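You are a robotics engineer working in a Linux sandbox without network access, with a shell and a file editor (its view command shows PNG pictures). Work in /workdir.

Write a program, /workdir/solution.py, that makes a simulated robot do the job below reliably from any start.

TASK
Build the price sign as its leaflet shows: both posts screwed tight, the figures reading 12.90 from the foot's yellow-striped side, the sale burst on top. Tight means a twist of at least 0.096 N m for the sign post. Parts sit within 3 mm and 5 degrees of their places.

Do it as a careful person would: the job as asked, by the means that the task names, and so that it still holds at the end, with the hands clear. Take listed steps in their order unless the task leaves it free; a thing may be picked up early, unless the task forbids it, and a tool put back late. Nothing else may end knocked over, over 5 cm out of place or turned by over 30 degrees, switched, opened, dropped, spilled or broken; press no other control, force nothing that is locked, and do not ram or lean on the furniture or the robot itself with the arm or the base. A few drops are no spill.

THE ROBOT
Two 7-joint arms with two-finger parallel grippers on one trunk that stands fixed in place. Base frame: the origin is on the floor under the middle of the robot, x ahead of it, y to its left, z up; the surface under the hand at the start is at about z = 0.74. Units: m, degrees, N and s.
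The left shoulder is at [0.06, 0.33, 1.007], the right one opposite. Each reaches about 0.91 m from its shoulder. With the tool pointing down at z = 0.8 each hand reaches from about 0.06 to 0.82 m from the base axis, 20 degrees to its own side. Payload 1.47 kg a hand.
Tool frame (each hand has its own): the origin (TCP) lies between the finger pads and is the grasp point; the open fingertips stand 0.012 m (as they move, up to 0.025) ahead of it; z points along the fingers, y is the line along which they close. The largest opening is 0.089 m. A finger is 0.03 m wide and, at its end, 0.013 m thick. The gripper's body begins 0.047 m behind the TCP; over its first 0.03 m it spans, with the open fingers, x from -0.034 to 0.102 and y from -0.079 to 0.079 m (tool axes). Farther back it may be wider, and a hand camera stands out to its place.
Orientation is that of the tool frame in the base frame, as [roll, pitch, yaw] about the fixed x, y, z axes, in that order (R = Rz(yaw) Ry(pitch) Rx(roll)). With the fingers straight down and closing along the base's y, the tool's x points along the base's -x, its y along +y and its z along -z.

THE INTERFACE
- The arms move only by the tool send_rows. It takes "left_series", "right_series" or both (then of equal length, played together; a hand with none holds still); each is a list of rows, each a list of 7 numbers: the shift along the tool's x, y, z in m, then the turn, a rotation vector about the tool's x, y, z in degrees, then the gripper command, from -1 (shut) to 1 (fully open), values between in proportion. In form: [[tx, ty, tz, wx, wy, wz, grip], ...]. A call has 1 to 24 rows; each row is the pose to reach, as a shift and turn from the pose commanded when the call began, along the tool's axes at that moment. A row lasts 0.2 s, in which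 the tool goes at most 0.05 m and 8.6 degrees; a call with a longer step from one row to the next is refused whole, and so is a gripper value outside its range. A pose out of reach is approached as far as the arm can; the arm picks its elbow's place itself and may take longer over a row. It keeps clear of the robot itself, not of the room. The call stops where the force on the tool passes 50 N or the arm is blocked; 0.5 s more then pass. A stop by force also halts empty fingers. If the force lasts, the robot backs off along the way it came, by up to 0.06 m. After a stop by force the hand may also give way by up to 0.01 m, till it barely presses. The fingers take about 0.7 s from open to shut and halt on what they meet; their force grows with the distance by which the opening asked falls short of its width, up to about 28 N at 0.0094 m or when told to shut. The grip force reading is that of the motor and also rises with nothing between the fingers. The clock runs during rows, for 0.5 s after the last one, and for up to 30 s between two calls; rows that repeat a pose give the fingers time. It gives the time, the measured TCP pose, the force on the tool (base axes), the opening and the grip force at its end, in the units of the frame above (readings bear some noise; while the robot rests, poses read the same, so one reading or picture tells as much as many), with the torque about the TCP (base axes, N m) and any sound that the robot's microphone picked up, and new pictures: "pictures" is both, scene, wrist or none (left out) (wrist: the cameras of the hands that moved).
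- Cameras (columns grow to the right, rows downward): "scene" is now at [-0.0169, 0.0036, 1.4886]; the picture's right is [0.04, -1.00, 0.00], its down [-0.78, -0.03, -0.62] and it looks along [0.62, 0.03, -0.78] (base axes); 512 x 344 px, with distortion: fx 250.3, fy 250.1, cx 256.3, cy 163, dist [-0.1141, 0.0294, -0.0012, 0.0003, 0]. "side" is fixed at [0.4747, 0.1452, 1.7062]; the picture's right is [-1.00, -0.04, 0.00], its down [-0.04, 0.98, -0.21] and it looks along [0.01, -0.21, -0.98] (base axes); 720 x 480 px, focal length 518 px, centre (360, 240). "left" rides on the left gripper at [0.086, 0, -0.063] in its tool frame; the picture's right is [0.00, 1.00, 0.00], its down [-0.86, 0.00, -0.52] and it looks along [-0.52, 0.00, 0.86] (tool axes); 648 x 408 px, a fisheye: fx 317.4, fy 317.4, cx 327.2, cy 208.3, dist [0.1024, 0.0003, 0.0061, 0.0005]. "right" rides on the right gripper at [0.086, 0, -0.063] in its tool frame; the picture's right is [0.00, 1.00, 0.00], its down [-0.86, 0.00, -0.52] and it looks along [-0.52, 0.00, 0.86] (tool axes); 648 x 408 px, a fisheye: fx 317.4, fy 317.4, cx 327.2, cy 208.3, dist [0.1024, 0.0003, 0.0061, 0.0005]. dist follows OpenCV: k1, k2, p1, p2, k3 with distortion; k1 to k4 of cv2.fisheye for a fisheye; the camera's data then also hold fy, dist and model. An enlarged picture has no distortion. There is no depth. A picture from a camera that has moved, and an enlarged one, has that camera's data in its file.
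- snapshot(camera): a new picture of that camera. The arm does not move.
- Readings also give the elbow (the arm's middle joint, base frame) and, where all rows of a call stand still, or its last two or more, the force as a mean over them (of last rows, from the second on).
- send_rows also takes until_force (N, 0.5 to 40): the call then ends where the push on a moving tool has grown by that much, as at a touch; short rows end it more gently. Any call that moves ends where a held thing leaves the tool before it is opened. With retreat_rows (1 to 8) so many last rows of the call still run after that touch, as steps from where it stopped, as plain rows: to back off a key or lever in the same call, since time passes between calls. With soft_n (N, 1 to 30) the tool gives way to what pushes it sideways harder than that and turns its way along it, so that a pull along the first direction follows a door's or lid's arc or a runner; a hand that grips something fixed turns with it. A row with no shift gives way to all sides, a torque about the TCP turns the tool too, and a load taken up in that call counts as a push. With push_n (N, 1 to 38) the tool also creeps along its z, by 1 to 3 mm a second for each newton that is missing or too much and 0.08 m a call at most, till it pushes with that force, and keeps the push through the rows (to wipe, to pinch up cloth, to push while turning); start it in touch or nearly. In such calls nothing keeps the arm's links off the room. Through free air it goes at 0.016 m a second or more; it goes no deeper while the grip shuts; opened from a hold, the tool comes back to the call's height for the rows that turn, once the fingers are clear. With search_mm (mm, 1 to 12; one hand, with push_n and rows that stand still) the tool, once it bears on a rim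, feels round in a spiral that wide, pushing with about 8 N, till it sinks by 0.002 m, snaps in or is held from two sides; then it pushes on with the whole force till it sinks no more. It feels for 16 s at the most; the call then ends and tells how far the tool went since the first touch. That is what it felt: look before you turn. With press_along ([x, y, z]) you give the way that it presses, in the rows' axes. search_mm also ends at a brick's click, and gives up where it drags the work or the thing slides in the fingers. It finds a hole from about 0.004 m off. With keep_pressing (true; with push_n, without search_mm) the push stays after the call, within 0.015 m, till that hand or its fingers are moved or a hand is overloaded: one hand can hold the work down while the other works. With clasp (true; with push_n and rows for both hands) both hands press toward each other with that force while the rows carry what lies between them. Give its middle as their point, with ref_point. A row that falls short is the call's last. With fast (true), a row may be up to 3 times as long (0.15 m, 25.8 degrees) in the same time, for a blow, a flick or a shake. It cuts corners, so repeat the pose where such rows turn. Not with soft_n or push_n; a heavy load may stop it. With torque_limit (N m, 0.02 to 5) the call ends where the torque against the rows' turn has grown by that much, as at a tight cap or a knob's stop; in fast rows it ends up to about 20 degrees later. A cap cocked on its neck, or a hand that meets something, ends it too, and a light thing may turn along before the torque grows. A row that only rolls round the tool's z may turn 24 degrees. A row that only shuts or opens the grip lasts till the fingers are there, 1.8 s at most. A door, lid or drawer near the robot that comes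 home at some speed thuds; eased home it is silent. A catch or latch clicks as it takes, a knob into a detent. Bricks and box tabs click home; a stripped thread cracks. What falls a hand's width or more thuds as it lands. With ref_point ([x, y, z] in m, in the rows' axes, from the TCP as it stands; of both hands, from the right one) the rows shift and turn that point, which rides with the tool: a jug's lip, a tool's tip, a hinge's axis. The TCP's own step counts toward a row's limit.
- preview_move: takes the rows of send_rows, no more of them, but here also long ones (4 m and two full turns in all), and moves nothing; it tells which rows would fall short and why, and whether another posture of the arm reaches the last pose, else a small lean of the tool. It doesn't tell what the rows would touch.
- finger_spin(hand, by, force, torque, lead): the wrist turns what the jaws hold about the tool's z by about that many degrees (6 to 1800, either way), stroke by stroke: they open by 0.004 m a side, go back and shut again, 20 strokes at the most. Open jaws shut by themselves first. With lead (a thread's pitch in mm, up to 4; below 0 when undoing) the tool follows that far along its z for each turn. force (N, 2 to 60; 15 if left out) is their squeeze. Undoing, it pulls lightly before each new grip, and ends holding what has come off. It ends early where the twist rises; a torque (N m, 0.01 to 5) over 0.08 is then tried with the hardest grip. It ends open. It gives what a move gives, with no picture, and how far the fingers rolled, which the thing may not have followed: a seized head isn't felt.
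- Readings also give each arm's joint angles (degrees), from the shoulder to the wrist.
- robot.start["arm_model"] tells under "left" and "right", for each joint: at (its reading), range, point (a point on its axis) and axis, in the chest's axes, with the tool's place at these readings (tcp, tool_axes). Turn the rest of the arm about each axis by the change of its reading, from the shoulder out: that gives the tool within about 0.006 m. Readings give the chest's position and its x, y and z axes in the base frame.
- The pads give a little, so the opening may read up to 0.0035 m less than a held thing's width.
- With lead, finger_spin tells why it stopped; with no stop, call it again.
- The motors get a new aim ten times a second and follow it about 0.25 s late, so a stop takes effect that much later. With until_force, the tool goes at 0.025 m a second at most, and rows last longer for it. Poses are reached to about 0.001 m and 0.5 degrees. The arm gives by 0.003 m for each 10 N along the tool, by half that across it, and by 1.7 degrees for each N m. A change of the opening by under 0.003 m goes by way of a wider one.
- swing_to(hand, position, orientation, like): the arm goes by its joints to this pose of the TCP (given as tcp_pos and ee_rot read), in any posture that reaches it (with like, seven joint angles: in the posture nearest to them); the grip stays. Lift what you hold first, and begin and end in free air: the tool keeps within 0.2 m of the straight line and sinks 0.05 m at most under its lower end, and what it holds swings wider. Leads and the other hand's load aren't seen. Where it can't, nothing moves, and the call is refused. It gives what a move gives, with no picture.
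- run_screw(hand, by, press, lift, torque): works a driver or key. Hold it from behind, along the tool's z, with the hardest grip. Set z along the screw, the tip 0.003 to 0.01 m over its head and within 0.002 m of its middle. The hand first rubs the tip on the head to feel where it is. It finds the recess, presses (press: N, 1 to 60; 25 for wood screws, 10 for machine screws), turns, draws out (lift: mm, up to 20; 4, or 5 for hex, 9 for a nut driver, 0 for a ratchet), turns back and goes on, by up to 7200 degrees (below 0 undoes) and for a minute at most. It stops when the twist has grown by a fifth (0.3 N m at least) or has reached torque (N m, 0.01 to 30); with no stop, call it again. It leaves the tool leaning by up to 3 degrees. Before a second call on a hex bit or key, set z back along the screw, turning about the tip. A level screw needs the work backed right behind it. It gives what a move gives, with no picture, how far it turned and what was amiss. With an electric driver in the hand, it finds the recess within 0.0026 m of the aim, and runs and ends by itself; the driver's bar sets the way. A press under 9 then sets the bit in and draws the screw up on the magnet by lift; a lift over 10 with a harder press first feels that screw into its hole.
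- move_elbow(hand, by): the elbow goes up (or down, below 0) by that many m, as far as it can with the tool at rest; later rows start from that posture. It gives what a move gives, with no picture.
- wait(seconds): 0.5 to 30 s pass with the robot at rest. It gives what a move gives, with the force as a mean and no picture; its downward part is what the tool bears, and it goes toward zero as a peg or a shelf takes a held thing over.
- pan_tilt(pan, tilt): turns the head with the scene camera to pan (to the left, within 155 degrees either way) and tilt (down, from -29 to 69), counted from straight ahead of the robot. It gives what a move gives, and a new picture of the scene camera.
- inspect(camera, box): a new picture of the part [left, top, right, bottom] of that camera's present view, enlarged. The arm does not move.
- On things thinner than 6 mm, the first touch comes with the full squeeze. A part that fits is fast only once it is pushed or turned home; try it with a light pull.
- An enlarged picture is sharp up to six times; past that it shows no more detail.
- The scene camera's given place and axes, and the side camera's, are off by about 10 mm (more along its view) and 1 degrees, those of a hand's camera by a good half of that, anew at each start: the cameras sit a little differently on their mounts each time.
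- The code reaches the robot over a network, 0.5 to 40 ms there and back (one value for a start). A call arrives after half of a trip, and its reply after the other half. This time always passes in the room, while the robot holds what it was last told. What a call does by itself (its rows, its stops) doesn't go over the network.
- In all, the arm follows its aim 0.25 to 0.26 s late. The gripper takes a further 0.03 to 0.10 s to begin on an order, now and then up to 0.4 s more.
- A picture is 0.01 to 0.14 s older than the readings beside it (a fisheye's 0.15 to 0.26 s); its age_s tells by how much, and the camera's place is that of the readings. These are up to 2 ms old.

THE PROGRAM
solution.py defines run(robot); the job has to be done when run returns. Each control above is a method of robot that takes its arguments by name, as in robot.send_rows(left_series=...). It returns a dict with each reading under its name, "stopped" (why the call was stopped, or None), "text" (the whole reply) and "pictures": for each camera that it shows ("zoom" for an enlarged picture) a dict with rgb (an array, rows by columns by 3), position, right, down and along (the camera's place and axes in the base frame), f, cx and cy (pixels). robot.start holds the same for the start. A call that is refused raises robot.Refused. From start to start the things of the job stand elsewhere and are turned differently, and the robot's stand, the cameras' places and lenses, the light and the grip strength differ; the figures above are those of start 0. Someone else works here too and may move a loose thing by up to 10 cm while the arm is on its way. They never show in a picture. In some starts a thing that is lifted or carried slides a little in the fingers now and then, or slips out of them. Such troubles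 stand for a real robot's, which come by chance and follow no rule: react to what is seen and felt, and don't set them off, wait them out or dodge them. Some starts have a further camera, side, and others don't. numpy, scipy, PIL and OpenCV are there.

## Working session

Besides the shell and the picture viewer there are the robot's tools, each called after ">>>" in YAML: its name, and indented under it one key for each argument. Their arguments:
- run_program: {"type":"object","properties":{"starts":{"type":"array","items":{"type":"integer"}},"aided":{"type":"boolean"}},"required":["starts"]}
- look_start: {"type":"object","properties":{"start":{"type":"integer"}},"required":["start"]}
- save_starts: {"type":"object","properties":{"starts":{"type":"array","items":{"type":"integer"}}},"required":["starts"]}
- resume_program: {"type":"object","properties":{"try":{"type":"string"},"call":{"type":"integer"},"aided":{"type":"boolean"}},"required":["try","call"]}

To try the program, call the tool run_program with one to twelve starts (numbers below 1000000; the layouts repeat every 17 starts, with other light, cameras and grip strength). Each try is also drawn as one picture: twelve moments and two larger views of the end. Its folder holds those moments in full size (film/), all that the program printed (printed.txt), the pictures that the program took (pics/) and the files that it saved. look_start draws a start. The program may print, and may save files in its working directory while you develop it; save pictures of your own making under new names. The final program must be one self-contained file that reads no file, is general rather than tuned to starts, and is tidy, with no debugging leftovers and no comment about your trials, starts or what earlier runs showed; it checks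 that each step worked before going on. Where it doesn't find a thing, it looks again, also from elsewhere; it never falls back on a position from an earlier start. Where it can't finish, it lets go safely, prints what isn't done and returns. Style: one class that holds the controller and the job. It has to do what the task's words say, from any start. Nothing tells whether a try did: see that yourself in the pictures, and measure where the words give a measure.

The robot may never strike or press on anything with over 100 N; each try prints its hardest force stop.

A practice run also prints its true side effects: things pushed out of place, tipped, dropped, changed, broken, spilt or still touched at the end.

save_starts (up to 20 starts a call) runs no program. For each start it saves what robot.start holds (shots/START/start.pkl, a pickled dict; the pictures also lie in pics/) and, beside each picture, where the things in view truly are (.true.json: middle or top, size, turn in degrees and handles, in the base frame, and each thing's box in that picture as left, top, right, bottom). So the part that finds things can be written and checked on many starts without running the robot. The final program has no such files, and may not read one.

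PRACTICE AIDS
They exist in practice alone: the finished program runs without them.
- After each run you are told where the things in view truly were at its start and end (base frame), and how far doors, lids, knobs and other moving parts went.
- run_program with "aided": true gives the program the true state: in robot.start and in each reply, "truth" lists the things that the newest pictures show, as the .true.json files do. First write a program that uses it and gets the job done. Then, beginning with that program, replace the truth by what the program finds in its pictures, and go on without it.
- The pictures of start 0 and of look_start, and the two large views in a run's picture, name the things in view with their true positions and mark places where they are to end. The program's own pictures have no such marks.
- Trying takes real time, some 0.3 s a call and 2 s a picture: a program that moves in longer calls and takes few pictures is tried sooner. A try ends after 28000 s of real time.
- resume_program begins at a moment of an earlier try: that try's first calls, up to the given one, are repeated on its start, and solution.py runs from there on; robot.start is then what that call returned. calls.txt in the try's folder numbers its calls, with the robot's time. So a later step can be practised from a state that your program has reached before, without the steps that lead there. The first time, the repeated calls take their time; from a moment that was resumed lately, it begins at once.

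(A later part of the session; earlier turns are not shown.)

>>> run_program:
  starts: [18,22,23,30,17,33]
  aided: true

```text
start 18: the program ran to its end; ended at 61 s after 38 calls; force stops 0; side effects: none; picture: runs/009_start18/film.png
truly, at the start (base frame, m): sign foot middle [0.718, 0.163, 0.754], turned -55.0 degrees; figure rail middle [0.605, 0.07, 0.759], turned 151.0 degrees; figure one tile middle [0.554, -0.007, 0.776], turned -45.0 degrees; figure two tile middle [0.696, -0.149, 0.776], turned -45.0 degrees; figure nine tile middle [0.506, 0.04, 0.776], turned -45.0 degrees; figure zero tile middle [0.601, -0.054, 0.776], turned -45.0 degrees; sale burst middle [0.855, -0.029, 0.812], turned -45.0 degrees; sign post middle [0.542, 0.21, 0.789], turned -45.0 degrees; sign post middle [0.599, 0.267, 0.789], turned -45.0 degrees; figure five tile middle [0.459, 0.088, 0.776], turned -45.0 degrees; figure seven tile middle [0.648, -0.102, 0.776], turned -45.0 degrees
truly, at the end (base frame, m): sign foot middle [0.718, 0.163, 0.754], turned -55.0 degrees; figure rail middle [0.605, 0.07, 0.759], turned 151.0 degrees; figure one tile middle [0.554, -0.007, 0.776], turned -45.0 degrees; figure two tile middle [0.696, -0.149, 0.776], turned -45.0 degrees; figure nine tile middle [0.506, 0.04, 0.776], turned -45.0 degrees; figure zero tile middle [0.601, -0.054, 0.776], turned -45.0 degrees; sale burst middle [0.855, -0.029, 0.812], turned -45.0 degrees; sign post middle [0.542, 0.21, 0.789], turned -45.0 degrees; sign post middle [0.599, 0.267, 0.789], turned -45.0 degrees; price sign leaflet middle [0.899, 0.268, 0.873], turned -42.0 degrees; figure seven tile middle [0.648, -0.102, 0.776], turned -45.0 degrees; figure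 five tile middle [0.459, 0.088, 0.776], turned -45.0 degrees
truly, parts that move: pink tray left inner wall turns from 90 (shut) to 0 (open) degrees: 0 at the start, 0 to 0 on the way, 0 at the end; pink tray left wall top turns from 90 (shut) to 0 (open) degrees: 0 at the start, 0 to 0 on the way, 0 at the end; pink tray left outer wall turns from 90 (shut) to 0 (open) degrees: 0 at the start, 0 to 0 on the way, 0 at the end; pink tray left back ear turns from 90 (shut) to 0 (open) degrees: 0 at the start, 0 to 0 on the way, 0 at the end
swing left [ 34. -63. -20. 139. -18. 102. -99.] [ 34.2 -63.7 -19.8 139.4 -18.3 101.9 -98.8] 1.9 None
swing right [ 34. -63. -20. 139. -18. 102. -99.] [ 33.5 -63.  -19.6 139.1 -17.8 101.9 -99.3] 1.7000000000000002 None
go right True [  59.    2.  -20.  126.   -9.   41. -144.] [  68.    2.  -29.  126.   -9.   41. -145.] [0.1 1.5 1.1] [-0.2 -0.   0. ] 
go right True [  38.   38.  -20.   68.   28.   91. -133.] [  43.   40.  -30.   67.   34.   93. -136.] [ 0.5 -1.8  0.6] [-0.1  0.   0.2] 
go right True [ 55.  39. -20.  70.   5.  78. -62.] [ 70.  45. -44.  69.  21.  80. -71.] [-0.5  1.1 -2.1] [-0.1 -0.2 -0.1] 
go right True [ 50.  21. -20.  97.  13.  54. -25.] [ 78.  31. -56.  95.  35.  60. -38.] [ 0.8 -0.9  1.2] [-0.  -0.   0.1] 
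go right True [ 56.  12. -20. 112. -13.  41.  46.] [105.  36. -78. 111.  34.  46.  14.] [-0.8 -0.7 -0.1] [ 0.2  0.1 -0.1] 
go right True [ 48.  41. -20.  71.  20.  61. -35.] [ 62.  48. -45.  69.  40.  67. -44.] [ 1.2  1.  -1.3] [-0.  -0.   0.1] 
go right True [ 34. -63. -20. 139. -18. 102. -99.] [ 64. -75. -27. 137. -29. 114. -76.] [-0.5  0.2  0.5] [-0.1 -0.1 -0.2] 
go left True [  37.   49.  -20.   49.   26.  102. -147.] [  39.   50.  -24.   48.   29.  104. -148.] [ 0.1  0.6 -1.1] [-0.   0.5  0.1] 
go left True [ 66.  27. -20.  91.  -9.  64. -83.] [ 85.  33. -45.  91.   6.  64. -92.] [ 0.5 -1.7 -2.5] [ 0.1 -0.2 -0.3] 
go left True [ 45.  18. -20. 101.  31.  56. -80.] [ 65.  22. -44. 100.  41.  61. -85.] [-0.4  1.8  1.8] [-0.1  0.2 -0.3] 
no view rack
go left True [ 52.  24. -20.  91.  -1.  59.  55.] [ 86.  44. -70.  90.  36.  67.  33.] [-0.7  0.1  0.1] [0.1 0.4 0.5] 
go left True [ 23.   2. -20. 125.  27.  45. -75.] [ 74.   8. -73. 124.  35.  48. -81.] [-0.1 -1.8  0.4] [-0.4  0.1 -0.1] 
go left True [  37.    3.  -20.  122.   -8.   50. -118.] [  84.    8.  -68.  122.   -0.   50. -124.] [-0.5  1.2  1. ] [-0.1  0.  -0.1] 
go left True [  30.   38.  -20.   72.   13.   73. -150.] [  44.   44.  -44.   72.   30.   76. -159.] [ 0.4  0.7 -3.9] [-0.1 -0.1 -0.2] 
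go left True [ 22.  49. -20.  54.  26.  80. -96.] [  32.   54.  -43.   52.   45.   86. -102.] [ 0.5 -1.3  1.7] [ 0.1 -0.1  0.2] 
go left True [  44.   44.  -20.   64.    2.   53. -149.] [  57.   50.  -45.   63.   26.   56. -160.] [-0.6  0.   2. ] [ 0.1 -0.2  0. ] 
go left True [ 18.  47. -20.  43.  30.  81. 124.] [ 30.  56. -62.  40.  66.  91. 116.] [ 0.6 -1.2 -0.1] [ 0.  -0.3  0.4]

start 22: the program ran to its end; ended at 60 s after 38 calls; force stops 0; side effects: none; picture: runs/009_start22/film.png
truly, at the start (base frame, m): sign foot middle [0.633, 0.057, 0.754], turned 105.0 degrees; figure rail middle [0.537, -0.015, 0.759], turned 136.0 degrees; figure one tile middle [0.483, -0.078, 0.776], turned -45.0 degrees; figure two tile middle [0.625, -0.22, 0.776], turned -45.0 degrees; figure nine tile middle [0.436, -0.03, 0.776], turned -45.0 degrees; figure zero tile middle [0.53, -0.125, 0.776], turned -45.0 degrees; sale burst middle [0.784, -0.099, 0.812], turned -45.0 degrees; sign post middle [0.472, 0.139, 0.789], turned -45.0 degrees; sign post middle [0.528, 0.196, 0.789], turned -45.0 degrees; figure five tile middle [0.388, 0.017, 0.776], turned -45.0 degrees; figure seven tile middle [0.578, -0.172, 0.776], turned -45.0 degrees; price sign leaflet middle [0.842, 0.168, 0.873], turned -45.0 degrees
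truly, at the end (base frame, m): sign foot middle [0.633, 0.057, 0.754], turned 105.0 degrees; figure rail middle [0.537, -0.015, 0.759], turned 136.0 degrees; figure one tile middle [0.483, -0.078, 0.776], turned -45.0 degrees; figure two tile middle [0.625, -0.22, 0.776], turned -45.0 degrees; figure nine tile middle [0.436, -0.03, 0.776], turned -45.0 degrees; figure zero tile middle [0.53, -0.125, 0.776], turned -45.0 degrees; sale burst middle [0.784, -0.099, 0.812], turned -45.0 degrees; sign post middle [0.472, 0.139, 0.789], turned -45.0 degrees; sign post middle [0.528, 0.196, 0.789], turned -45.0 degrees; price sign leaflet middle [0.842, 0.168, 0.873], turned -45.0 degrees; figure seven tile middle [0.578, -0.172, 0.776], turned -45.0 degrees; figure five tile middle [0.388, 0.017, 0.776], turned -45.0 degrees; pink tray left inner wall middle [0.835, -0.316, 0.741], turned to 0.0 degrees (shut 90.0, open 0.0); pink tray left back ear middle [0.93, -0.293, 0.741], turned to 0.0 degrees (shut 90.0, open 0.0); pink tray left wall top middle [0.853, -0.334, 0.741], turned to 0.0 degrees (shut 90.0, open 0.0); swab box middle [1.016, -0.243, 0.758], turned 49.0 degrees
truly, parts that move: pink tray left inner wall turns from 90 (shut) to 0 (open) degrees: 0 at the start, 0 to 0 on the way, 0 at the end; pink tray left wall top turns from 90 (shut) to 0 (open) degrees: 0 at the start, 0 to 0 on the way, 0 at the end; pink tray left back ear turns from 90 (shut) to 0 (open) degrees: 0 at the start, 0 to 0 on the way, 0 at the end; pink tray left outer wall turns from 90 (shut) to 0 (open) degrees: 0 at the start, 0 to 0 on the way, 0 at the end
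swing left [ 35. -63. -20. 139. -18. 102. -99.] [ 34.1 -63.3 -19.9 139.1 -18.1 102.1 -99.3] 1.7 None
swing right [ 34. -63. -20. 139. -18. 102. -99.] [ 33.8 -63.3 -19.9 139.2 -18.  102.  -99.4] 1.8 None
go right True [  58.  -18.  -20.  145.  -19.   41. -138.] [  67.  -19.  -29.  145.  -24.   42. -135.] [ 1.1 -1.8 -0.7] [ 0.1 -0.1  0.1] 
go right True [  40.   17.  -20.   99.   22.   81. -137.] [  59.   21.  -44.   97.   30.   84. -142.] [0.6 0.3 0.7] [0.1 0.  0. ] 
go right True [ 60.  17. -20. 102.  -2.  67. -59.] [ 89.  25. -55. 102.  13.  68. -70.] [ 0.1  0.8 -0.3] [ 0.  -0.1 -0. ] 
go right True [ 50.   2. -20. 121.   6.  47. -24.] [104.   6. -75. 121.  13.  48. -29.] [-0.2 -0.7 -0. ] [ 0.1  0.3 -0. ] 
go right True [ 56.  -7. -20. 133. -24.  39.  52.] [ 89. -11. -52. 132. -32.  42.  58.] [ 0.1 -0.2 -0.1] [-0.1 -0.2  0.1] 
go right True [ 51.  18. -20. 105.  12.  47. -21.] [ 74.  24. -46. 104.  25.  50. -29.] [ 0.  -0.1  0.1] [-0.2  0.  -0.1] 
go right True [ 34. -63. -20. 139. -18. 102. -99.] [ 66. -76. -28. 137. -30. 114. -74.] [ 0.3  0.4 -0.5] [ 0.1 -0.1  0.3] 
go left True [  48.   41.  -20.   62.   27.   95. -140.] [  49.   41.  -21.   62.   28.   95. -141.] [ 1.7  0.1 -1.6] [ 0.1 -0.  -0.1] 
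go left True [ 75.  31. -20.  85.  -7.  69. -75.] [ 86.  34. -35.  85.   2.  69. -81.] [-0.8  0.8  0.6] [-0.2  0.2 -0.1] 
go left True [ 57.  14. -20. 107.  28.  50. -69.] [ 73.  16. -38. 107.  34.  52. -73.] [0.3 0.1 0.2] [ 0.1 -0.2  0.3] 
no view rack
go left True [ 62.  23. -20.  93.  -3.  61.  65.] [ 93.  37. -62.  92.  25.  65.  48.] [ 0.5 -0.1  0.6] [-0.1 -0.1 -0.1] 
go left True [ 34. -10. -20. 138.  19.  38. -60.] [ 91. -36. -74. 137. -31.  41. -23.] [-0.8 -0.4  0.5] [-0.2  0.1  0. ] 
go left True [  49.   -4.  -20.  129.  -12.   52. -103.] [118. -31. -80. 126. -44.  66. -79.] [ 0.7 -0.5 -0.8] [-0.  -0.2 -0.1] 
go left True [  44.   29.  -20.   86.   11.   67. -138.] [ 163.  -50. -109.   83.  -47.   80. -106.] [0.9 0.3 0.9] [-0.2 -0.   0.2] 
go left True [ 38.  35. -20.  77.  24.  69. -87.] [ 163.  -51. -116.   77.  -36.   72.  -55.] [-1.1  0.2 -1.1] [ 0.   0.3 -0.1] 
go left True [  53.   40.  -20.   70.   -3.   53. -139.] [175. -68. -92.  70. -82.  86. -92.] [-3.9 37.6 -0.6] [  1.7   7.5 -22.6] 
go left True [ 33.  46. -20.  55.  29.  67. 132.] [ 172.  -67. -100.   53.  -60.   78.  164.] [ 0.  -0.1 -0.6] [ 0.1  0.2 -0. ]

start 23: the program ran to its end; ended at 66 s after 41 calls; force stops 0; side effects: none; picture: runs/009_start23/film.png
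truly, at the start (base frame, m): sign foot middle [0.641, 0.114, 0.754], turned 104.0 degrees; figure rail middle [0.393, 0.205, 0.759], turned 51.0 degrees; figure one tile middle [0.518, 0.028, 0.776], turned -45.0 degrees; figure two tile middle [0.661, -0.114, 0.776], turned -45.0 degrees; figure nine tile middle [0.471, 0.076, 0.776], turned -45.0 degrees; figure zero tile middle [0.566, -0.019, 0.776], turned -45.0 degrees; sale burst middle [0.82, 0.007, 0.812], turned -45.0 degrees; sign post middle [0.507, 0.245, 0.789], turned -45.0 degrees; sign post middle [0.564, 0.302, 0.789], turned -45.0 degrees; figure seven tile middle [0.613, -0.066, 0.776], turned -45.0 degrees; figure five tile middle [0.424, 0.123, 0.776], turned -45.0 degrees; price sign leaflet middle [0.809, 0.311, 0.873], turned -38.0 degrees
truly, at the end (base frame, m): sign foot middle [0.641, 0.114, 0.754], turned 104.0 degrees; figure rail middle [0.393, 0.205, 0.759], turned 51.0 degrees; figure one tile middle [0.518, 0.028, 0.776], turned -45.0 degrees; figure two tile middle [0.661, -0.114, 0.776], turned -45.0 degrees; figure nine tile middle [0.471, 0.076, 0.776], turned -45.0 degrees; figure zero tile middle [0.566, -0.019, 0.776], turned -45.0 degrees; sale burst middle [0.82, 0.007, 0.812], turned -45.0 degrees; sign post middle [0.507, 0.245, 0.789], turned -45.0 degrees; sign post middle [0.564, 0.302, 0.789], turned -45.0 degrees; price sign leaflet middle [0.809, 0.311, 0.873], turned -38.0 degrees; figure seven tile middle [0.613, -0.066, 0.776], turned -45.0 degrees; figure five tile middle [0.424, 0.123, 0.776], turned -45.0 degrees; pink tray left inner wall middle [0.871, -0.21, 0.741], turned to 0.0 degrees (shut 90.0, open 0.0); pink tray left back ear middle [0.965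, -0.187, 0.741], turned to 0.0 degrees (shut 90.0, open 0.0); pink tray left wall top middle [0.889, -0.228, 0.741], turned to 0.0 degrees (shut 90.0, open 0.0); swab box middle [1.051, -0.136, 0.758], turned 49.0 degrees
truly, parts that move: pink tray left inner wall turns from 90 (shut) to 0 (open) degrees: 0 at the start, 0 to 0 on the way, 0 at the end; pink tray left wall top turns from 90 (shut) to 0 (open) degrees: 0 at the start, 0 to 0 on the way, 0 at the end; pink tray left front ear turns from 90 (shut) to 0 (open) degrees: 0 at the start, 0 to 0 on the way, 0 at the end; pink tray left outer wall turns from 90 (shut) to 0 (open) degrees: 0 at the start, 0 to 0 on the way, 0 at the end; pink tray left back ear turns from 90 (shut) to 0 (open) degrees: 0 at the start, 0 to 0 on the way, 0 at the end
34. -63. -20. 139. -18. 102. -99.] [ 34.9 -63.4 -20.1 139.1 -18.5 102.2 -98.4] 5.8 None
swing right [ 34. -63. -20. 139. -18. 102. -99.] [ 34.2 -63.2 -19.9 139.1 -18.2 102.  -98.8] 1.9000000000000004 None
go right True [  65.    1.  -20.  126.  -11.   42. -137.] [  67.    1.  -21.  126.  -11.   42. -137.] [-0.3 -0.6  0.2] [-0.1 -0.   0.1] 
go right True [  43.   34.  -20.   74.   28.   87. -130.] [  47.   35.  -26.   73.   31.   88. -131.] [0.7 1.7 1.8] [ 0.1 -0.3 -0.2] 
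go right True [ 60.  38. -20.  70.   5.  79. -58.] [ 71.  43. -38.  69.  18.  80. -64.] [-0.1 -0.4  0.4] [ 0.3  0.3 -0.1] 
go right True [ 55.  19. -20.  99.  11.  52. -19.] [ 81.  27. -51.  98.  28.  56. -30.] [ 0.1  0.9 -0.3] [-0.2 -0.1  0.3] 
go right True [ 62.  11. -20. 113. -15.  43.  53.] [110.  29. -75. 113.  21.  43.  27.] [-0.2 -1.8  0.2] [ 0.   0.4 -0.1] 
go right True [ 74.  36. -20.  76.   1.  71.  97.] [ 98.  52. -63.  74.  35.  78.  79.] [-0.2  0.3 -1.1] [-0.2 -0.3 -0. ] 
go right True [ 34. -63. -20. 139. -18. 102. -99.] [ 144.   59. -167.  140.   11.   99. -147.] [-1.4  0.   2. ] [-0.  -0.2  0. ] 
go left True [  41.   34.  -20.   73.   22.   93. -150.] [  47.   36.  -30.   73.   28.   95. -154.] [-1.9  0.   1.1] [0.  0.3 0.2] 
go left True [ 68.  17. -20. 105. -13.  61. -80.] [ 89.  22. -45. 105.  -2.  60. -87.] [ 2.7 -2.1 -1.1] [ 0.1 -0.1 -0.1] 
go left True [ 45.   9. -20. 113.  28.  53. -80.] [ 70.  12. -47. 113.  34.  55. -85.] [-1.7  1.  -0.4] [ 0.2 -0.  -0.1] 
go left True [ 47.  44. -20.  59.  12.  87. -16.] [ 60.  51. -49.  58.  32.  92. -25.] [-0.7  0.5  1.3] [-0.1 -0.1  0.4] 
go left True [ 53.  14. -20. 105.  -5.  55.  57.] [ 98.  39. -78. 104.  34.  62.  31.] [ 0.  -0.1 -0.9] [-0.1  0.1 -0.3] 
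go left True [ 19.  -5. -20. 132.  24.  45. -78.] [ 122.    8. -124.  131.   34.   49.  -84.] [-0.5 -1.8  0.6] [ 0.1 -0.1  0. ] 
go left True [  34.   -5.  -20.  131.  -12.   49. -118.] [ 131.    9. -118.  130.    1.   49. -128.] [ 2.7  0.9 -0.8] [-0.1  0.3  0.2] 
go left True [  40.   26.  -20.   92.   10.   65. -143.] [ 160.  -37. -122.   90.  -32.   71. -117.] [0.1 0.3 2.5] [-0.1 -0.3 -0. ] 
go left True [ 33.  32. -20.  82.  23.  68. -93.] [ 162.  -41. -128.   82.  -22.   68.  -66.] [-1.3 -0.6 -3.4] [-0.1  0.  -0.3] 
go left True [  47.   46.  -20.   59.   -6.   63. -123.] [175. -70. -88.  63. -89.  94. -86.] [-11.5  36.9   1.7] [  1.7   7.7 -15.9] 
go left True [ 23.  47. -20.  53.  31.  71. 123.] [163. -74. -85.  51. -73.  86. 156.] [0.3 0.1 0.1] [-0.4  0.1  0. ]

start 30: the program ran to its end; ended at 58 s after 40 calls; force stops 0; side effects: none; picture: runs/009_start30/film.png
truly, at the start (base frame, m): sign foot middle [0.575, 0.06, 0.754], turned -50.0 degrees; figure rail middle [0.586, -0.132, 0.759], turned 144.0 degrees; figure one tile middle [0.412, -0.078, 0.776], turned -45.0 degrees; figure two tile middle [0.554, -0.22, 0.776], turned -45.0 degrees; figure nine tile middle [0.365, -0.03, 0.776], turned -45.0 degrees; figure zero tile middle [0.46, -0.125, 0.776], turned -45.0 degrees; sale burst middle [0.714, -0.099, 0.812], turned -45.0 degrees; sign post middle [0.401, 0.139, 0.789], turned -45.0 degrees; sign post middle [0.457, 0.196, 0.789], turned -45.0 degrees; figure seven tile middle [0.507, -0.172, 0.776], turned -45.0 degrees; figure five tile middle [0.318, 0.017, 0.776], turned -45.0 degrees; price sign leaflet middle [0.709, 0.204, 0.873], turned -36.0 degrees
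truly, at the end (base frame, m): sign foot middle [0.575, 0.06, 0.754], turned -50.0 degrees; figure rail middle [0.586, -0.132, 0.759], turned 144.0 degrees; figure one tile middle [0.412, -0.078, 0.776], turned -45.0 degrees; figure two tile middle [0.554, -0.22, 0.776], turned -45.0 degrees; figure nine tile middle [0.365, -0.03, 0.776], turned -45.0 degrees; figure zero tile middle [0.46, -0.125, 0.776], turned -45.0 degrees; sale burst middle [0.714, -0.099, 0.812], turned -45.0 degrees; sign post middle [0.401, 0.139, 0.789], turned -45.0 degrees; sign post middle [0.457, 0.196, 0.789], turned -45.0 degrees; price sign leaflet middle [0.709, 0.204, 0.873], turned -36.0 degrees; figure seven tile middle [0.507, -0.172, 0.776], turned -45.0 degrees; pink tray left inner wall middle [0.765, -0.316, 0.741], turned to 0.0 degrees (shut 90.0, open 0.0); figure five tile middle [0.318, 0.017, 0.776], turned -45.0 degrees; swab box middle [0.945, -0.243, 0.758], turned 49.0 degrees; pink tray left back ear middle [0.859, -0.293, 0.741], turned to 0.0 degrees (shut 90.0, open 0.0); pink tray left wall top middle [0.783, -0.334, 0.741], turned to 0.0 degrees (shut 90.0, open 0.0)
truly, parts that move: pink tray left inner wall turns from 90 (shut) to 0 (open) degrees: 0 at the start, 0 to 0 on the way, 0 at the end; pink tray left wall top turns from 90 (shut) to 0 (open) degrees: 0 at the start, 0 to 0 on the way, 0 at the end; pink tray left outer wall turns from 90 (shut) to 0 (open) degrees: 0 at the start, 0 to 0 on the way, 0 at the end; pink tray left back ear turns from 90 (shut) to 0 (open) degrees: 0 at the start, 0 to 0 on the way, 0 at the end; pink tray left front ear turns from 90 (shut) to 0 (open) degrees: 0 at the start, 0 to 0 on the way, 0 at the end
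swing left [ 34. -63. -20. 139. -18. 102. -99.] [ 33.7 -63.  -19.6 139.1 -18.  102.  -99.3] 1.8 None
swing right [ 34. -63. -20. 139. -18. 102. -99.] [ 33.6 -63.1 -19.8 139.1 -17.8 101.9 -99.3] 1.8 None
go right True [  66.  -30.  -20.  153.  -26.   47. -126.] [  66.  -30.  -20.  154.  -26.   47. -126.] [-0.7 -0.8 -2.8] [ 0.3  0.1 -0.2] 
go right True [  45.    4.  -20.  115.   19.   75. -132.] [  66.    5.  -42.  115.   21.   76. -134.] [-0.2 -1.   2.1] [-0.1  0.  -0.1] 
go right True [ 67.   7. -20. 114.  -5.  65. -51.] [ 78.   8. -32. 114.  -3.  65. -52.] [-0.3  2.2  1.1] [0.  0.1 0. ] 
go right True [ 56. -10. -20. 133.  -1.  46. -14.] [ 75. -12. -39. 133.  -7.  46.  -9.] [ 1.1 -2.2 -0. ] [ 0.  -0.2  0.3] 
go right True [ 63. -19. -20. 142. -31.  43.  63.] [ 61. -19. -19. 143. -30.  43.  63.] [-1.   1.5 -1.6] [ 0.1  0.3 -0.2] 
go right True [ 38.  17. -20. 106.  16.  50. -44.] [ 53.  20. -38. 105.  25.  52. -50.] [ 1.6 -0.4 -0.9] [ 0.4 -0.1  0.2] 
go right True [ 34. -63. -20. 139. -18. 102. -99.] [ 49. -69. -24. 139. -24. 107. -88.] [-1.5  0.9 -1.7] [-0.1 -0.2 -0.3] 
go left True [  57.   27.  -20.   84.   24.   86. -138.] [  58.   27.  -21.   84.   25.   86. -138.] [-0.9  0.3  0.8] [0.1 0.2 0.1] 
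go left True [ 82.  24. -20.  95.  -9.  68. -68.] [ 89.  26. -28.  94.  -5.  68. -70.] [ 0.5 -1.2 -0.5] [-0.1 -0.1 -0.2] 
go left True [ 63.   3. -20. 121.  24.  44. -62.] [ 77.   4. -33. 121.  25.  44. -63.] [0.6 0.9 0.4] [0.  0.  0.2] 
go left True [ 60.  42. -20.  64.  13.  86.  -3.] [ 69.  46. -37.  62.  24.  88.  -8.] [ 0.2 -1.1  0.1] [ 0.2 -0.  -0.2] 
go left True [ 69.  13. -20. 105.  -7.  58.  73.] [108.  26. -66. 105.  16.  60.  58.] [ 0.5  1.1 -0.2] [-0.1 -0.3  0.1] 
go left True [ 37. -25. -20. 152.  10.  37. -50.] [ 88. -61. -66. 148. -54.  56.  -3.] [-1.1 -0.1 -0.8] [-0.   0.2  0.1] 
go left True [ 55. -16. -20. 140. -17.  54. -94.] [117. -52. -68. 136. -57.  81. -63.] [ 0.2 -0.9  0.1] [-0.1 -0.2 -0.1] 
go left True [  49.   19.  -20.  101.    8.   62. -134.] [151. -57. -93.  97. -56.  84. -94.] [ 0.7  1.4 -1.6] [-0.1  0.1 -0.1] 
go left True [ 43.  23. -20.  95.  21.  62. -86.] [151. -55. -99.  92. -47.  73. -44.] [ 0.8 -1.3  1.6] [-0.   0.1  0.1] 
go left True [  60.   45.  -20.   60.   -9.   67. -110.] [176. -65. -91.  76. -77.  92. -64.] [-4.9 75.1 -1. ] [  1.4  12.5 -24.7] 
go left True [ 32.  42. -20.  61.  32.  72. 110.] [ 167.  -64. -102.   59.  -50.   79.  143.] [-0.3  0.7 -0.5] [ 0.2  0.1 -0. ]

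start 17: the program ran to its end; ended at 66 s after 42 calls; force stops 0; side effects: none; picture: runs/009_start17/film.png
truly, at the start (base frame, m): sign foot middle [0.521, 0.07, 0.754], turned 167.0 degrees; figure rail middle [0.541, -0.136, 0.759], turned -46.0 degrees; figure one tile middle [0.412, -0.078, 0.776], turned -45.0 degrees; figure two tile middle [0.554, -0.22, 0.776], turned -45.0 degrees; figure nine tile middle [0.365, -0.03, 0.776], turned -45.0 degrees; figure zero tile middle [0.46, -0.125, 0.776], turned -45.0 degrees; sale burst middle [0.714, -0.099, 0.812], turned -45.0 degrees; sign post middle [0.401, 0.139, 0.789], turned -45.0 degrees; sign post middle [0.457, 0.196, 0.789], turned -45.0 degrees; figure seven tile middle [0.507, -0.172, 0.776], turned -45.0 degrees; figure five tile middle [0.318, 0.017, 0.776], turned -45.0 degrees; price sign leaflet middle [0.727, 0.207, 0.873], turned -47.0 degrees
truly, at the end (base frame, m): sign foot middle [0.521, 0.07, 0.754], turned 167.0 degrees; figure rail middle [0.541, -0.136, 0.759], turned -46.0 degrees; figure one tile middle [0.412, -0.078, 0.776], turned -45.0 degrees; figure two tile middle [0.554, -0.22, 0.776], turned -45.0 degrees; figure nine tile middle [0.365, -0.03, 0.776], turned -45.0 degrees; figure zero tile middle [0.46, -0.125, 0.776], turned -45.0 degrees; sale burst middle [0.714, -0.099, 0.812], turned -45.0 degrees; sign post middle [0.401, 0.139, 0.789], turned -45.0 degrees; sign post middle [0.457, 0.196, 0.789], turned -45.0 degrees; price sign leaflet middle [0.727, 0.207, 0.873], turned -47.0 degrees; figure seven tile middle [0.507, -0.172, 0.776], turned -45.0 degrees; pink tray left inner wall middle [0.765, -0.316, 0.741], turned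 to 0.0 degrees (shut 90.0, open 0.0); figure five tile middle [0.318, 0.017, 0.776], turned -45.0 degrees; swab box middle [0.945, -0.243, 0.758], turned 49.0 degrees; pink tray left back ear middle [0.859, -0.293, 0.741], turned to 0.0 degrees (shut 90.0, open 0.0); pink tray left wall top middle [0.783, -0.334, 0.741], turned to 0.0 degrees (shut 90.0, open 0.0)
truly, parts that move: pink tray left inner wall turns from 90 (shut) to 0 (open) degrees: 0 at the start, 0 to 0 on the way, 0 at the end; pink tray left wall top turns from 90 (shut) to 0 (open) degrees: 0 at the start, 0 to 0 on the way, 0 at the end; pink tray left front ear turns from 90 (shut) to 0 (open) degrees: 0 at the start, 0 to 0 on the way, 0 at the end; pink tray left outer wall turns from 90 (shut) to 0 (open) degrees: 0 at the start, 0 to 0 on the way, 0 at the end; pink tray left back ear turns from 90 (shut) to 0 (open) degrees: 0 at the start, 0 to 0 on the way, 0 at the end
swing left [ 34. -63. -20. 139. -18. 102. -99.] [ 34.  -63.3 -19.9 139.2 -18.1 102.  -99. ] 1.6 None
swing right [ 34. -63. -20. 139. -18. 102. -99.] [ 34.2 -63.4 -19.9 139.2 -18.2 102.  -98.7] 1.6999999999999997 None
go right True [  66.  -30.  -20.  153.  -26.   47. -126.] [  66.  -30.  -20.  154.  -26.   47. -126.] [ 0.6 -2.7 -0.5] [ 0.  -0.1  0.1] 
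go right True [  45.    4.  -20.  115.   19.   75. -132.] [  66.    5.  -41.  114.   21.   76. -134.] [-0.4  4.5  1.3] [-0.   0.  -0.5] 
go right True [ 67.   7. -20. 114.  -5.  65. -51.] [ 83.   8. -37. 114.  -2.  65. -53.] [-0.  -0.  -1.3] [ 0.1 -0.1  0.2] 
go right True [ 56. -10. -20. 133.  -1.  46. -14.] [ 77. -13. -40. 133.  -8.  46.  -9.] [-0.2 -1.7  0.6] [ 0.2 -0.   0. ] 
go right True [ 63. -19. -20. 142. -31.  43.  63.] [ 63. -19. -20. 142. -31.  44.  64.] [ 0.2  0.1 -0.1] [-0.2  0.3  0. ] 
go right True [ 41.  17. -20. 101.   2.  72. 156.] [ 50.  19. -31. 102.   5.  72. 154.] [-0.5  0.1 -0.6] [ 0.3 -0.  -0. ] 
go right True [ 34. -63. -20. 139. -18. 102. -99.] [ 76. -81. -28. 136. -32. 120. -66.] [ 0.   1.6 -0.4] [-0.1  0.1  0.2] 
go left True [  57.   27.  -20.   84.   24.   86. -138.] [  57.   27.  -21.   84.   25.   86. -138.] [-0.9 -1.4  0.2] [-0.1  0.1  0. ] 
go left True [ 82.  24. -20.  95.  -9.  68. -68.] [ 89.  25. -28.  96.  -5.  67. -70.] [ 1.4  1.9 -0.9] [ 0.3 -0.1 -0.1] 
go left True [ 64.   3. -20. 121.  24.  44. -62.] [ 76.   4. -33. 121.  25.  44. -62.] [-0.1 -0.2  1.4] [-0.1  0.1 -0.4] 
go left True [ 60.  42. -20.  63.  13.  86.  -3.] [ 69.  45. -36.  63.  24.  88.  -8.] [-1.2  0.  -1.3] [0.2 0.  0.2] 
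go left True [ 69.  13. -20. 105.  -7.  58.  73.] [106.  25. -64. 105.  15.  60.  59.] [ 1.  -1.4  0.2] [-0.  -0.1  0. ] 
go left True [ 37. -25. -20. 152.  10.  37. -50.] [ 88. -60. -66. 148. -54.  56.  -3.] [ 0.3  0.4 -0.7] [ 0.1  0.1 -0. ] 
go left True [ 55. -16. -20. 140. -17.  54. -94.] [116. -52. -67. 136. -56.  81. -64.] [-0.2  0.3  2.1] [-0.1 -0.   0.1] 
go left True [  53.    9.  -20.  114.    5.   58. -130.] [143. -56. -86. 110. -55.  82. -89.] [ 0.2 -0.2 -1.5] [ 0.  -0.  -0.2] 
go left True [ 46.  13. -20. 109.  18.  57. -83.] [140. -51. -93. 107. -45.  68. -41.] [-0.3 -0.3 -0.9] [-0.  -0.   0.2] 
go left True [  60.   45.  -20.   60.   -9.   67. -110.] [175. -60. -95.  79. -73.  89. -66.] [-22.2  69.1   1.5] [  1.6  10.8 -21.4] 
go left True [ 32.  42. -20.  61.  32.  72. 110.] [ 167.  -59. -110.   61.  -42.   75.  141.] [-0.5  1.  -0.5] [-0.1  0.  -0.1]

start 33: the program ran to its end; ended at 68 s after 41 calls; force stops 0; side effects: none; picture: runs/009_start33/film.png
truly, at the start (base frame, m): sign foot middle [0.712, 0.024, 0.754], turned -35.0 degrees; figure rail middle [0.632, -0.061, 0.759], turned -53.0 degrees; figure one tile middle [0.518, -0.113, 0.776], turned -45.0 degrees; figure two tile middle [0.66, -0.255, 0.776], turned -45.0 degrees; figure nine tile middle [0.471, -0.066, 0.776], turned -45.0 degrees; figure zero tile middle [0.566, -0.16, 0.776], turned -45.0 degrees; sale burst middle [0.82, -0.135, 0.812], turned -45.0 degrees; sign post middle [0.507, 0.104, 0.789], turned -45.0 degrees; sign post middle [0.564, 0.161, 0.789], turned -45.0 degrees; figure five tile middle [0.424, -0.018, 0.776], turned -45.0 degrees; figure seven tile middle [0.613, -0.208, 0.776], turned -45.0 degrees
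truly, at the end (base frame, m): sign foot middle [0.712, 0.024, 0.754], turned -35.0 degrees; figure rail middle [0.632, -0.061, 0.759], turned -53.0 degrees; figure one tile middle [0.518, -0.113, 0.776], turned -45.0 degrees; figure two tile middle [0.66, -0.255, 0.776], turned -45.0 degrees; figure nine tile middle [0.471, -0.066, 0.776], turned -45.0 degrees; figure zero tile middle [0.566, -0.16, 0.776], turned -45.0 degrees; sale burst middle [0.82, -0.135, 0.812], turned -45.0 degrees; sign post middle [0.507, 0.104, 0.789], turned -45.0 degrees; sign post middle [0.564, 0.161, 0.789], turned -45.0 degrees; price sign leaflet middle [0.867, 0.15, 0.873], turned -45.0 degrees; figure seven tile middle [0.613, -0.208, 0.776], turned -45.0 degrees; figure five tile middle [0.424, -0.018, 0.776], turned -45.0 degrees
truly, parts that move: pink tray left inner wall turns from 90 (shut) to 0 (open) degrees: 0 at the start, 0 to 0 on the way, 0 at the end; pink tray left wall top turns from 90 (shut) to 0 (open) degrees: 0 at the start, 0 to 0 on the way, 0 at the end; pink tray left back ear turns from 90 (shut) to 0 (open) degrees: 0 at the start, 0 to 0 on the way, 0 at the end; pink tray left outer wall turns from 90 (shut) to 0 (open) degrees: 0 at the start, 0 to 0 on the way, 0 at the end
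swing left [ 34. -63. -20. 139. -18. 102. -99.] [ 33.7 -63.3 -19.6 139.3 -18.1 101.8 -99.1] 1.7 None
swing right [ 34. -63. -20. 139. -18. 102. -99.] [ 34.5 -63.3 -20.  139.1 -18.2 102.1 -98.7] 1.9000000000000001 None
go right True [  51.  -16.  -20.  144.  -16.   40. -148.] [  70.  -19.  -39.  143.  -26.   42. -141.] [ 0.9 -0.3 -1.1] [ 0.1 -0.  -0.1] 
go right True [  34.   21.  -20.   92.   22.   84. -141.] [  57.   29.  -51.   91.   34.   90. -149.] [-0.4  1.5  1.2] [-0.2  0.2  0.2] 
go right True [ 54.  18. -20. 101.  -2.  66. -64.] [ 92.  33. -68. 101.  23.  70. -82.] [-0.4 -1.5  0.4] [-0.3 -0.2 -0. ] 
go right True [ 44.   5. -20. 117.   9.  49. -31.] [ 99.  26. -84. 115.  39.  58. -52.] [0.2 0.8 0.2] [ 0.3  0.1 -0.1] 
go right True [ 49.  -5. -20. 131. -20.  37.  43.] [ 120.   46. -101.  128.   51.   50.   -7.] [ 0.1 -0.3 -0.3] [ 0.1 -0.1  0. ] 
go right True [ 37.  44. -20.  61.  11.  88. 163.] [ 59.  68. -83.  57.  61. 105. 143.] [ 0.4 -0.3  1. ] [-0.2 -0.1 -0. ] 
go right True [ 34. -63. -20. 139. -18. 102. -99.] [ 145.   59. -167.  140.   11.   98. -147.] [ 1.6 -1.2 -1.6] [0.3 0.1 0.1] 
go left True [  46.   47.  -20.   53.   33.   93. -121.] [  45.   46.  -18.   54.   32.   92. -121.] [-2.  -0.8  1.7] [0.  0.1 0.2] 
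go left True [ 71.  42. -20.  67.  -3.  76. -78.] [ 78.  45. -32.  67.   6.  76. -83.] [ 1.3  0.1 -1.1] [-0.  0. -0.] 
go left True [ 55.  24. -20.  94.  31.  54. -69.] [ 65.  26. -32.  94.  37.  57. -72.] [-0.4  0.  -0.3] [-0.2 -0.1  0.1] 
no view rack
go left True [ 60.  34. -20.  77.   1.  66.  63.] [ 83.  46. -58.  76.  30.  71.  48.] [-0.9 -1.4  0.4] [-0.1  0.3 -0.1] 
go left True [ 37.  -1. -20. 130.  23.  38. -59.] [ 91.  -5. -74. 130.  17.  37. -56.] [ 0.3  2.4 -0.8] [-0.4  0.1 -0.3] 
go left True [  50.    6.  -20.  119.   -8.   53. -105.] [  91.   11.  -63.  119.    2.   53. -112.] [ 0.3  0.  -0.6] [-0.1 -0.2 -0. ] 
go left True [  37.   53.  -20.   47.   17.   83. -138.] [  43.   56.  -36.   46.   30.   85. -143.] [-1.1 -0.8  1.2] [ 0.2  0.1 -0. ] 
go left True [  47.   29.  -20.   95.    3.   46. -152.] [  66.   35.  -45.   94.   22.   49. -163.] [ 0.7 -0.1  0.1] [-0.4 -0.   0.1] 
go left True [  48.   46.  -20.   62.    7.   52. -161.] [  58.   49.  -38.   62.   24.   54. -168.] [-0.7 -0.4  0.6] [-0.1 -0.2 -0.3] 
go left True [ 29.  44. -20.  49.  27.  76. 133.] [ 44.  55. -66.  46.  65.  88. 123.] [-0.1  0.1  0.2] [ 0.  -0.2  0.1]
```

```bash
cd /workdir; ls -ld --time-style=full-iso runs/009*/{solution.py,printed.txt}
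```

```text
-rw-r--r-- 1 agent agent 2487 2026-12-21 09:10:35.555124024 +0000 runs/009_start17/printed.txt
-rw-r--r-- 1 agent agent 1567 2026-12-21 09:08:57.876263791 +0000 runs/009_start17/solution.py
-rw-r--r-- 1 agent agent 2397 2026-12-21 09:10:01.223122585 +0000 runs/009_start18/printed.txt
-rw-r--r-- 1 agent agent 1567 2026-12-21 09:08:28.473216920 +0000 runs/009_start18/solution.py
-rw-r--r-- 1 agent agent 2372 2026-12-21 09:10:25.715123611 +0000 runs/009_start22/printed.txt
-rw-r--r-- 1 agent agent 1567 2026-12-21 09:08:56.848255560 +0000 runs/009_start22/solution.py
-rw-r--r-- 1 agent agent 2513 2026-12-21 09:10:07.307122840 +0000 runs/009_start23/printed.txt
-rw-r--r-- 1 agent agent 1567 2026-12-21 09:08:26.402906445 +0000 runs/009_start23/solution.py
-rw-r--r-- 1 agent agent 2460 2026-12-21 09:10:02.543122640 +0000 runs/009_start30/printed.txt
-rw-r--r-- 1 agent agent 1567 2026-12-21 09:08:30.619729843 +0000 runs/009_start30/solution.py
-rw-r--r-- 1 agent agent 2412 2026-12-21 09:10:04.755122733 +0000 runs/009_start33/printed.txt
-rw-r--r-- 1 agent agent 1567 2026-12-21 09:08:27.879276856 +0000 runs/009_start33/solution.py
```

```bash
cd /workdir; cat > show.py <<'E'
import sys,pickle,cv2,numpy as np
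def montage(ims,cols,w,out):
    L=[]
    for name,im in ims:
        im=np.ascontiguousarray(im[:,:,::-1]); k=w/im.shape[1]; im=cv2.resize(im,(w,int(im.shape[0]*k)),interpolation=cv2.INTER_AREA if k<1 else cv2.INTER_CUBIC)
        cv2.putText(im,str(name),(5,16),0,0.5,(0,255,255),1); L.append(im)
    rows=[]
    for i in range(0,len(L),cols):
        r=L[i:i+cols]; h=max(a.shape[0] for a in r)
        r=[np.pad(a,((0,h-a.shape[0]),(0,0),(0,0))) for a in r]; r+=[r[0]*0]*(cols-len(r)); rows.append(np.hstack(r))
    cv2.imwrite(out,np.vstack(rows))
if __name__=='__main__':
    out,cols,w,tags=sys.argv[1],int(sys.argv[2]),int(sys.argv[3]),sys.argv[4].split(',')
    ims=[]
    for d in sys.argv[5:]:
        for i,r in enumerate(pickle.load(open(f'/workdir/runs/{d}/rec.pkl','rb'))):
            if r['tag'] in tags or tags==['all'] or str(i) in tags: ims.append((f"{d[-7:]} {i} {r['tag']}",r['pic']['rgb']))
    montage(ims,cols,w,'/workdir/my/'+out)
E
python3 show.py a.png 3 512 scenezoom $(ls runs | grep 009_); python3 show.py b.png 5 320 all 009_start30
```

```text
(no output)
```

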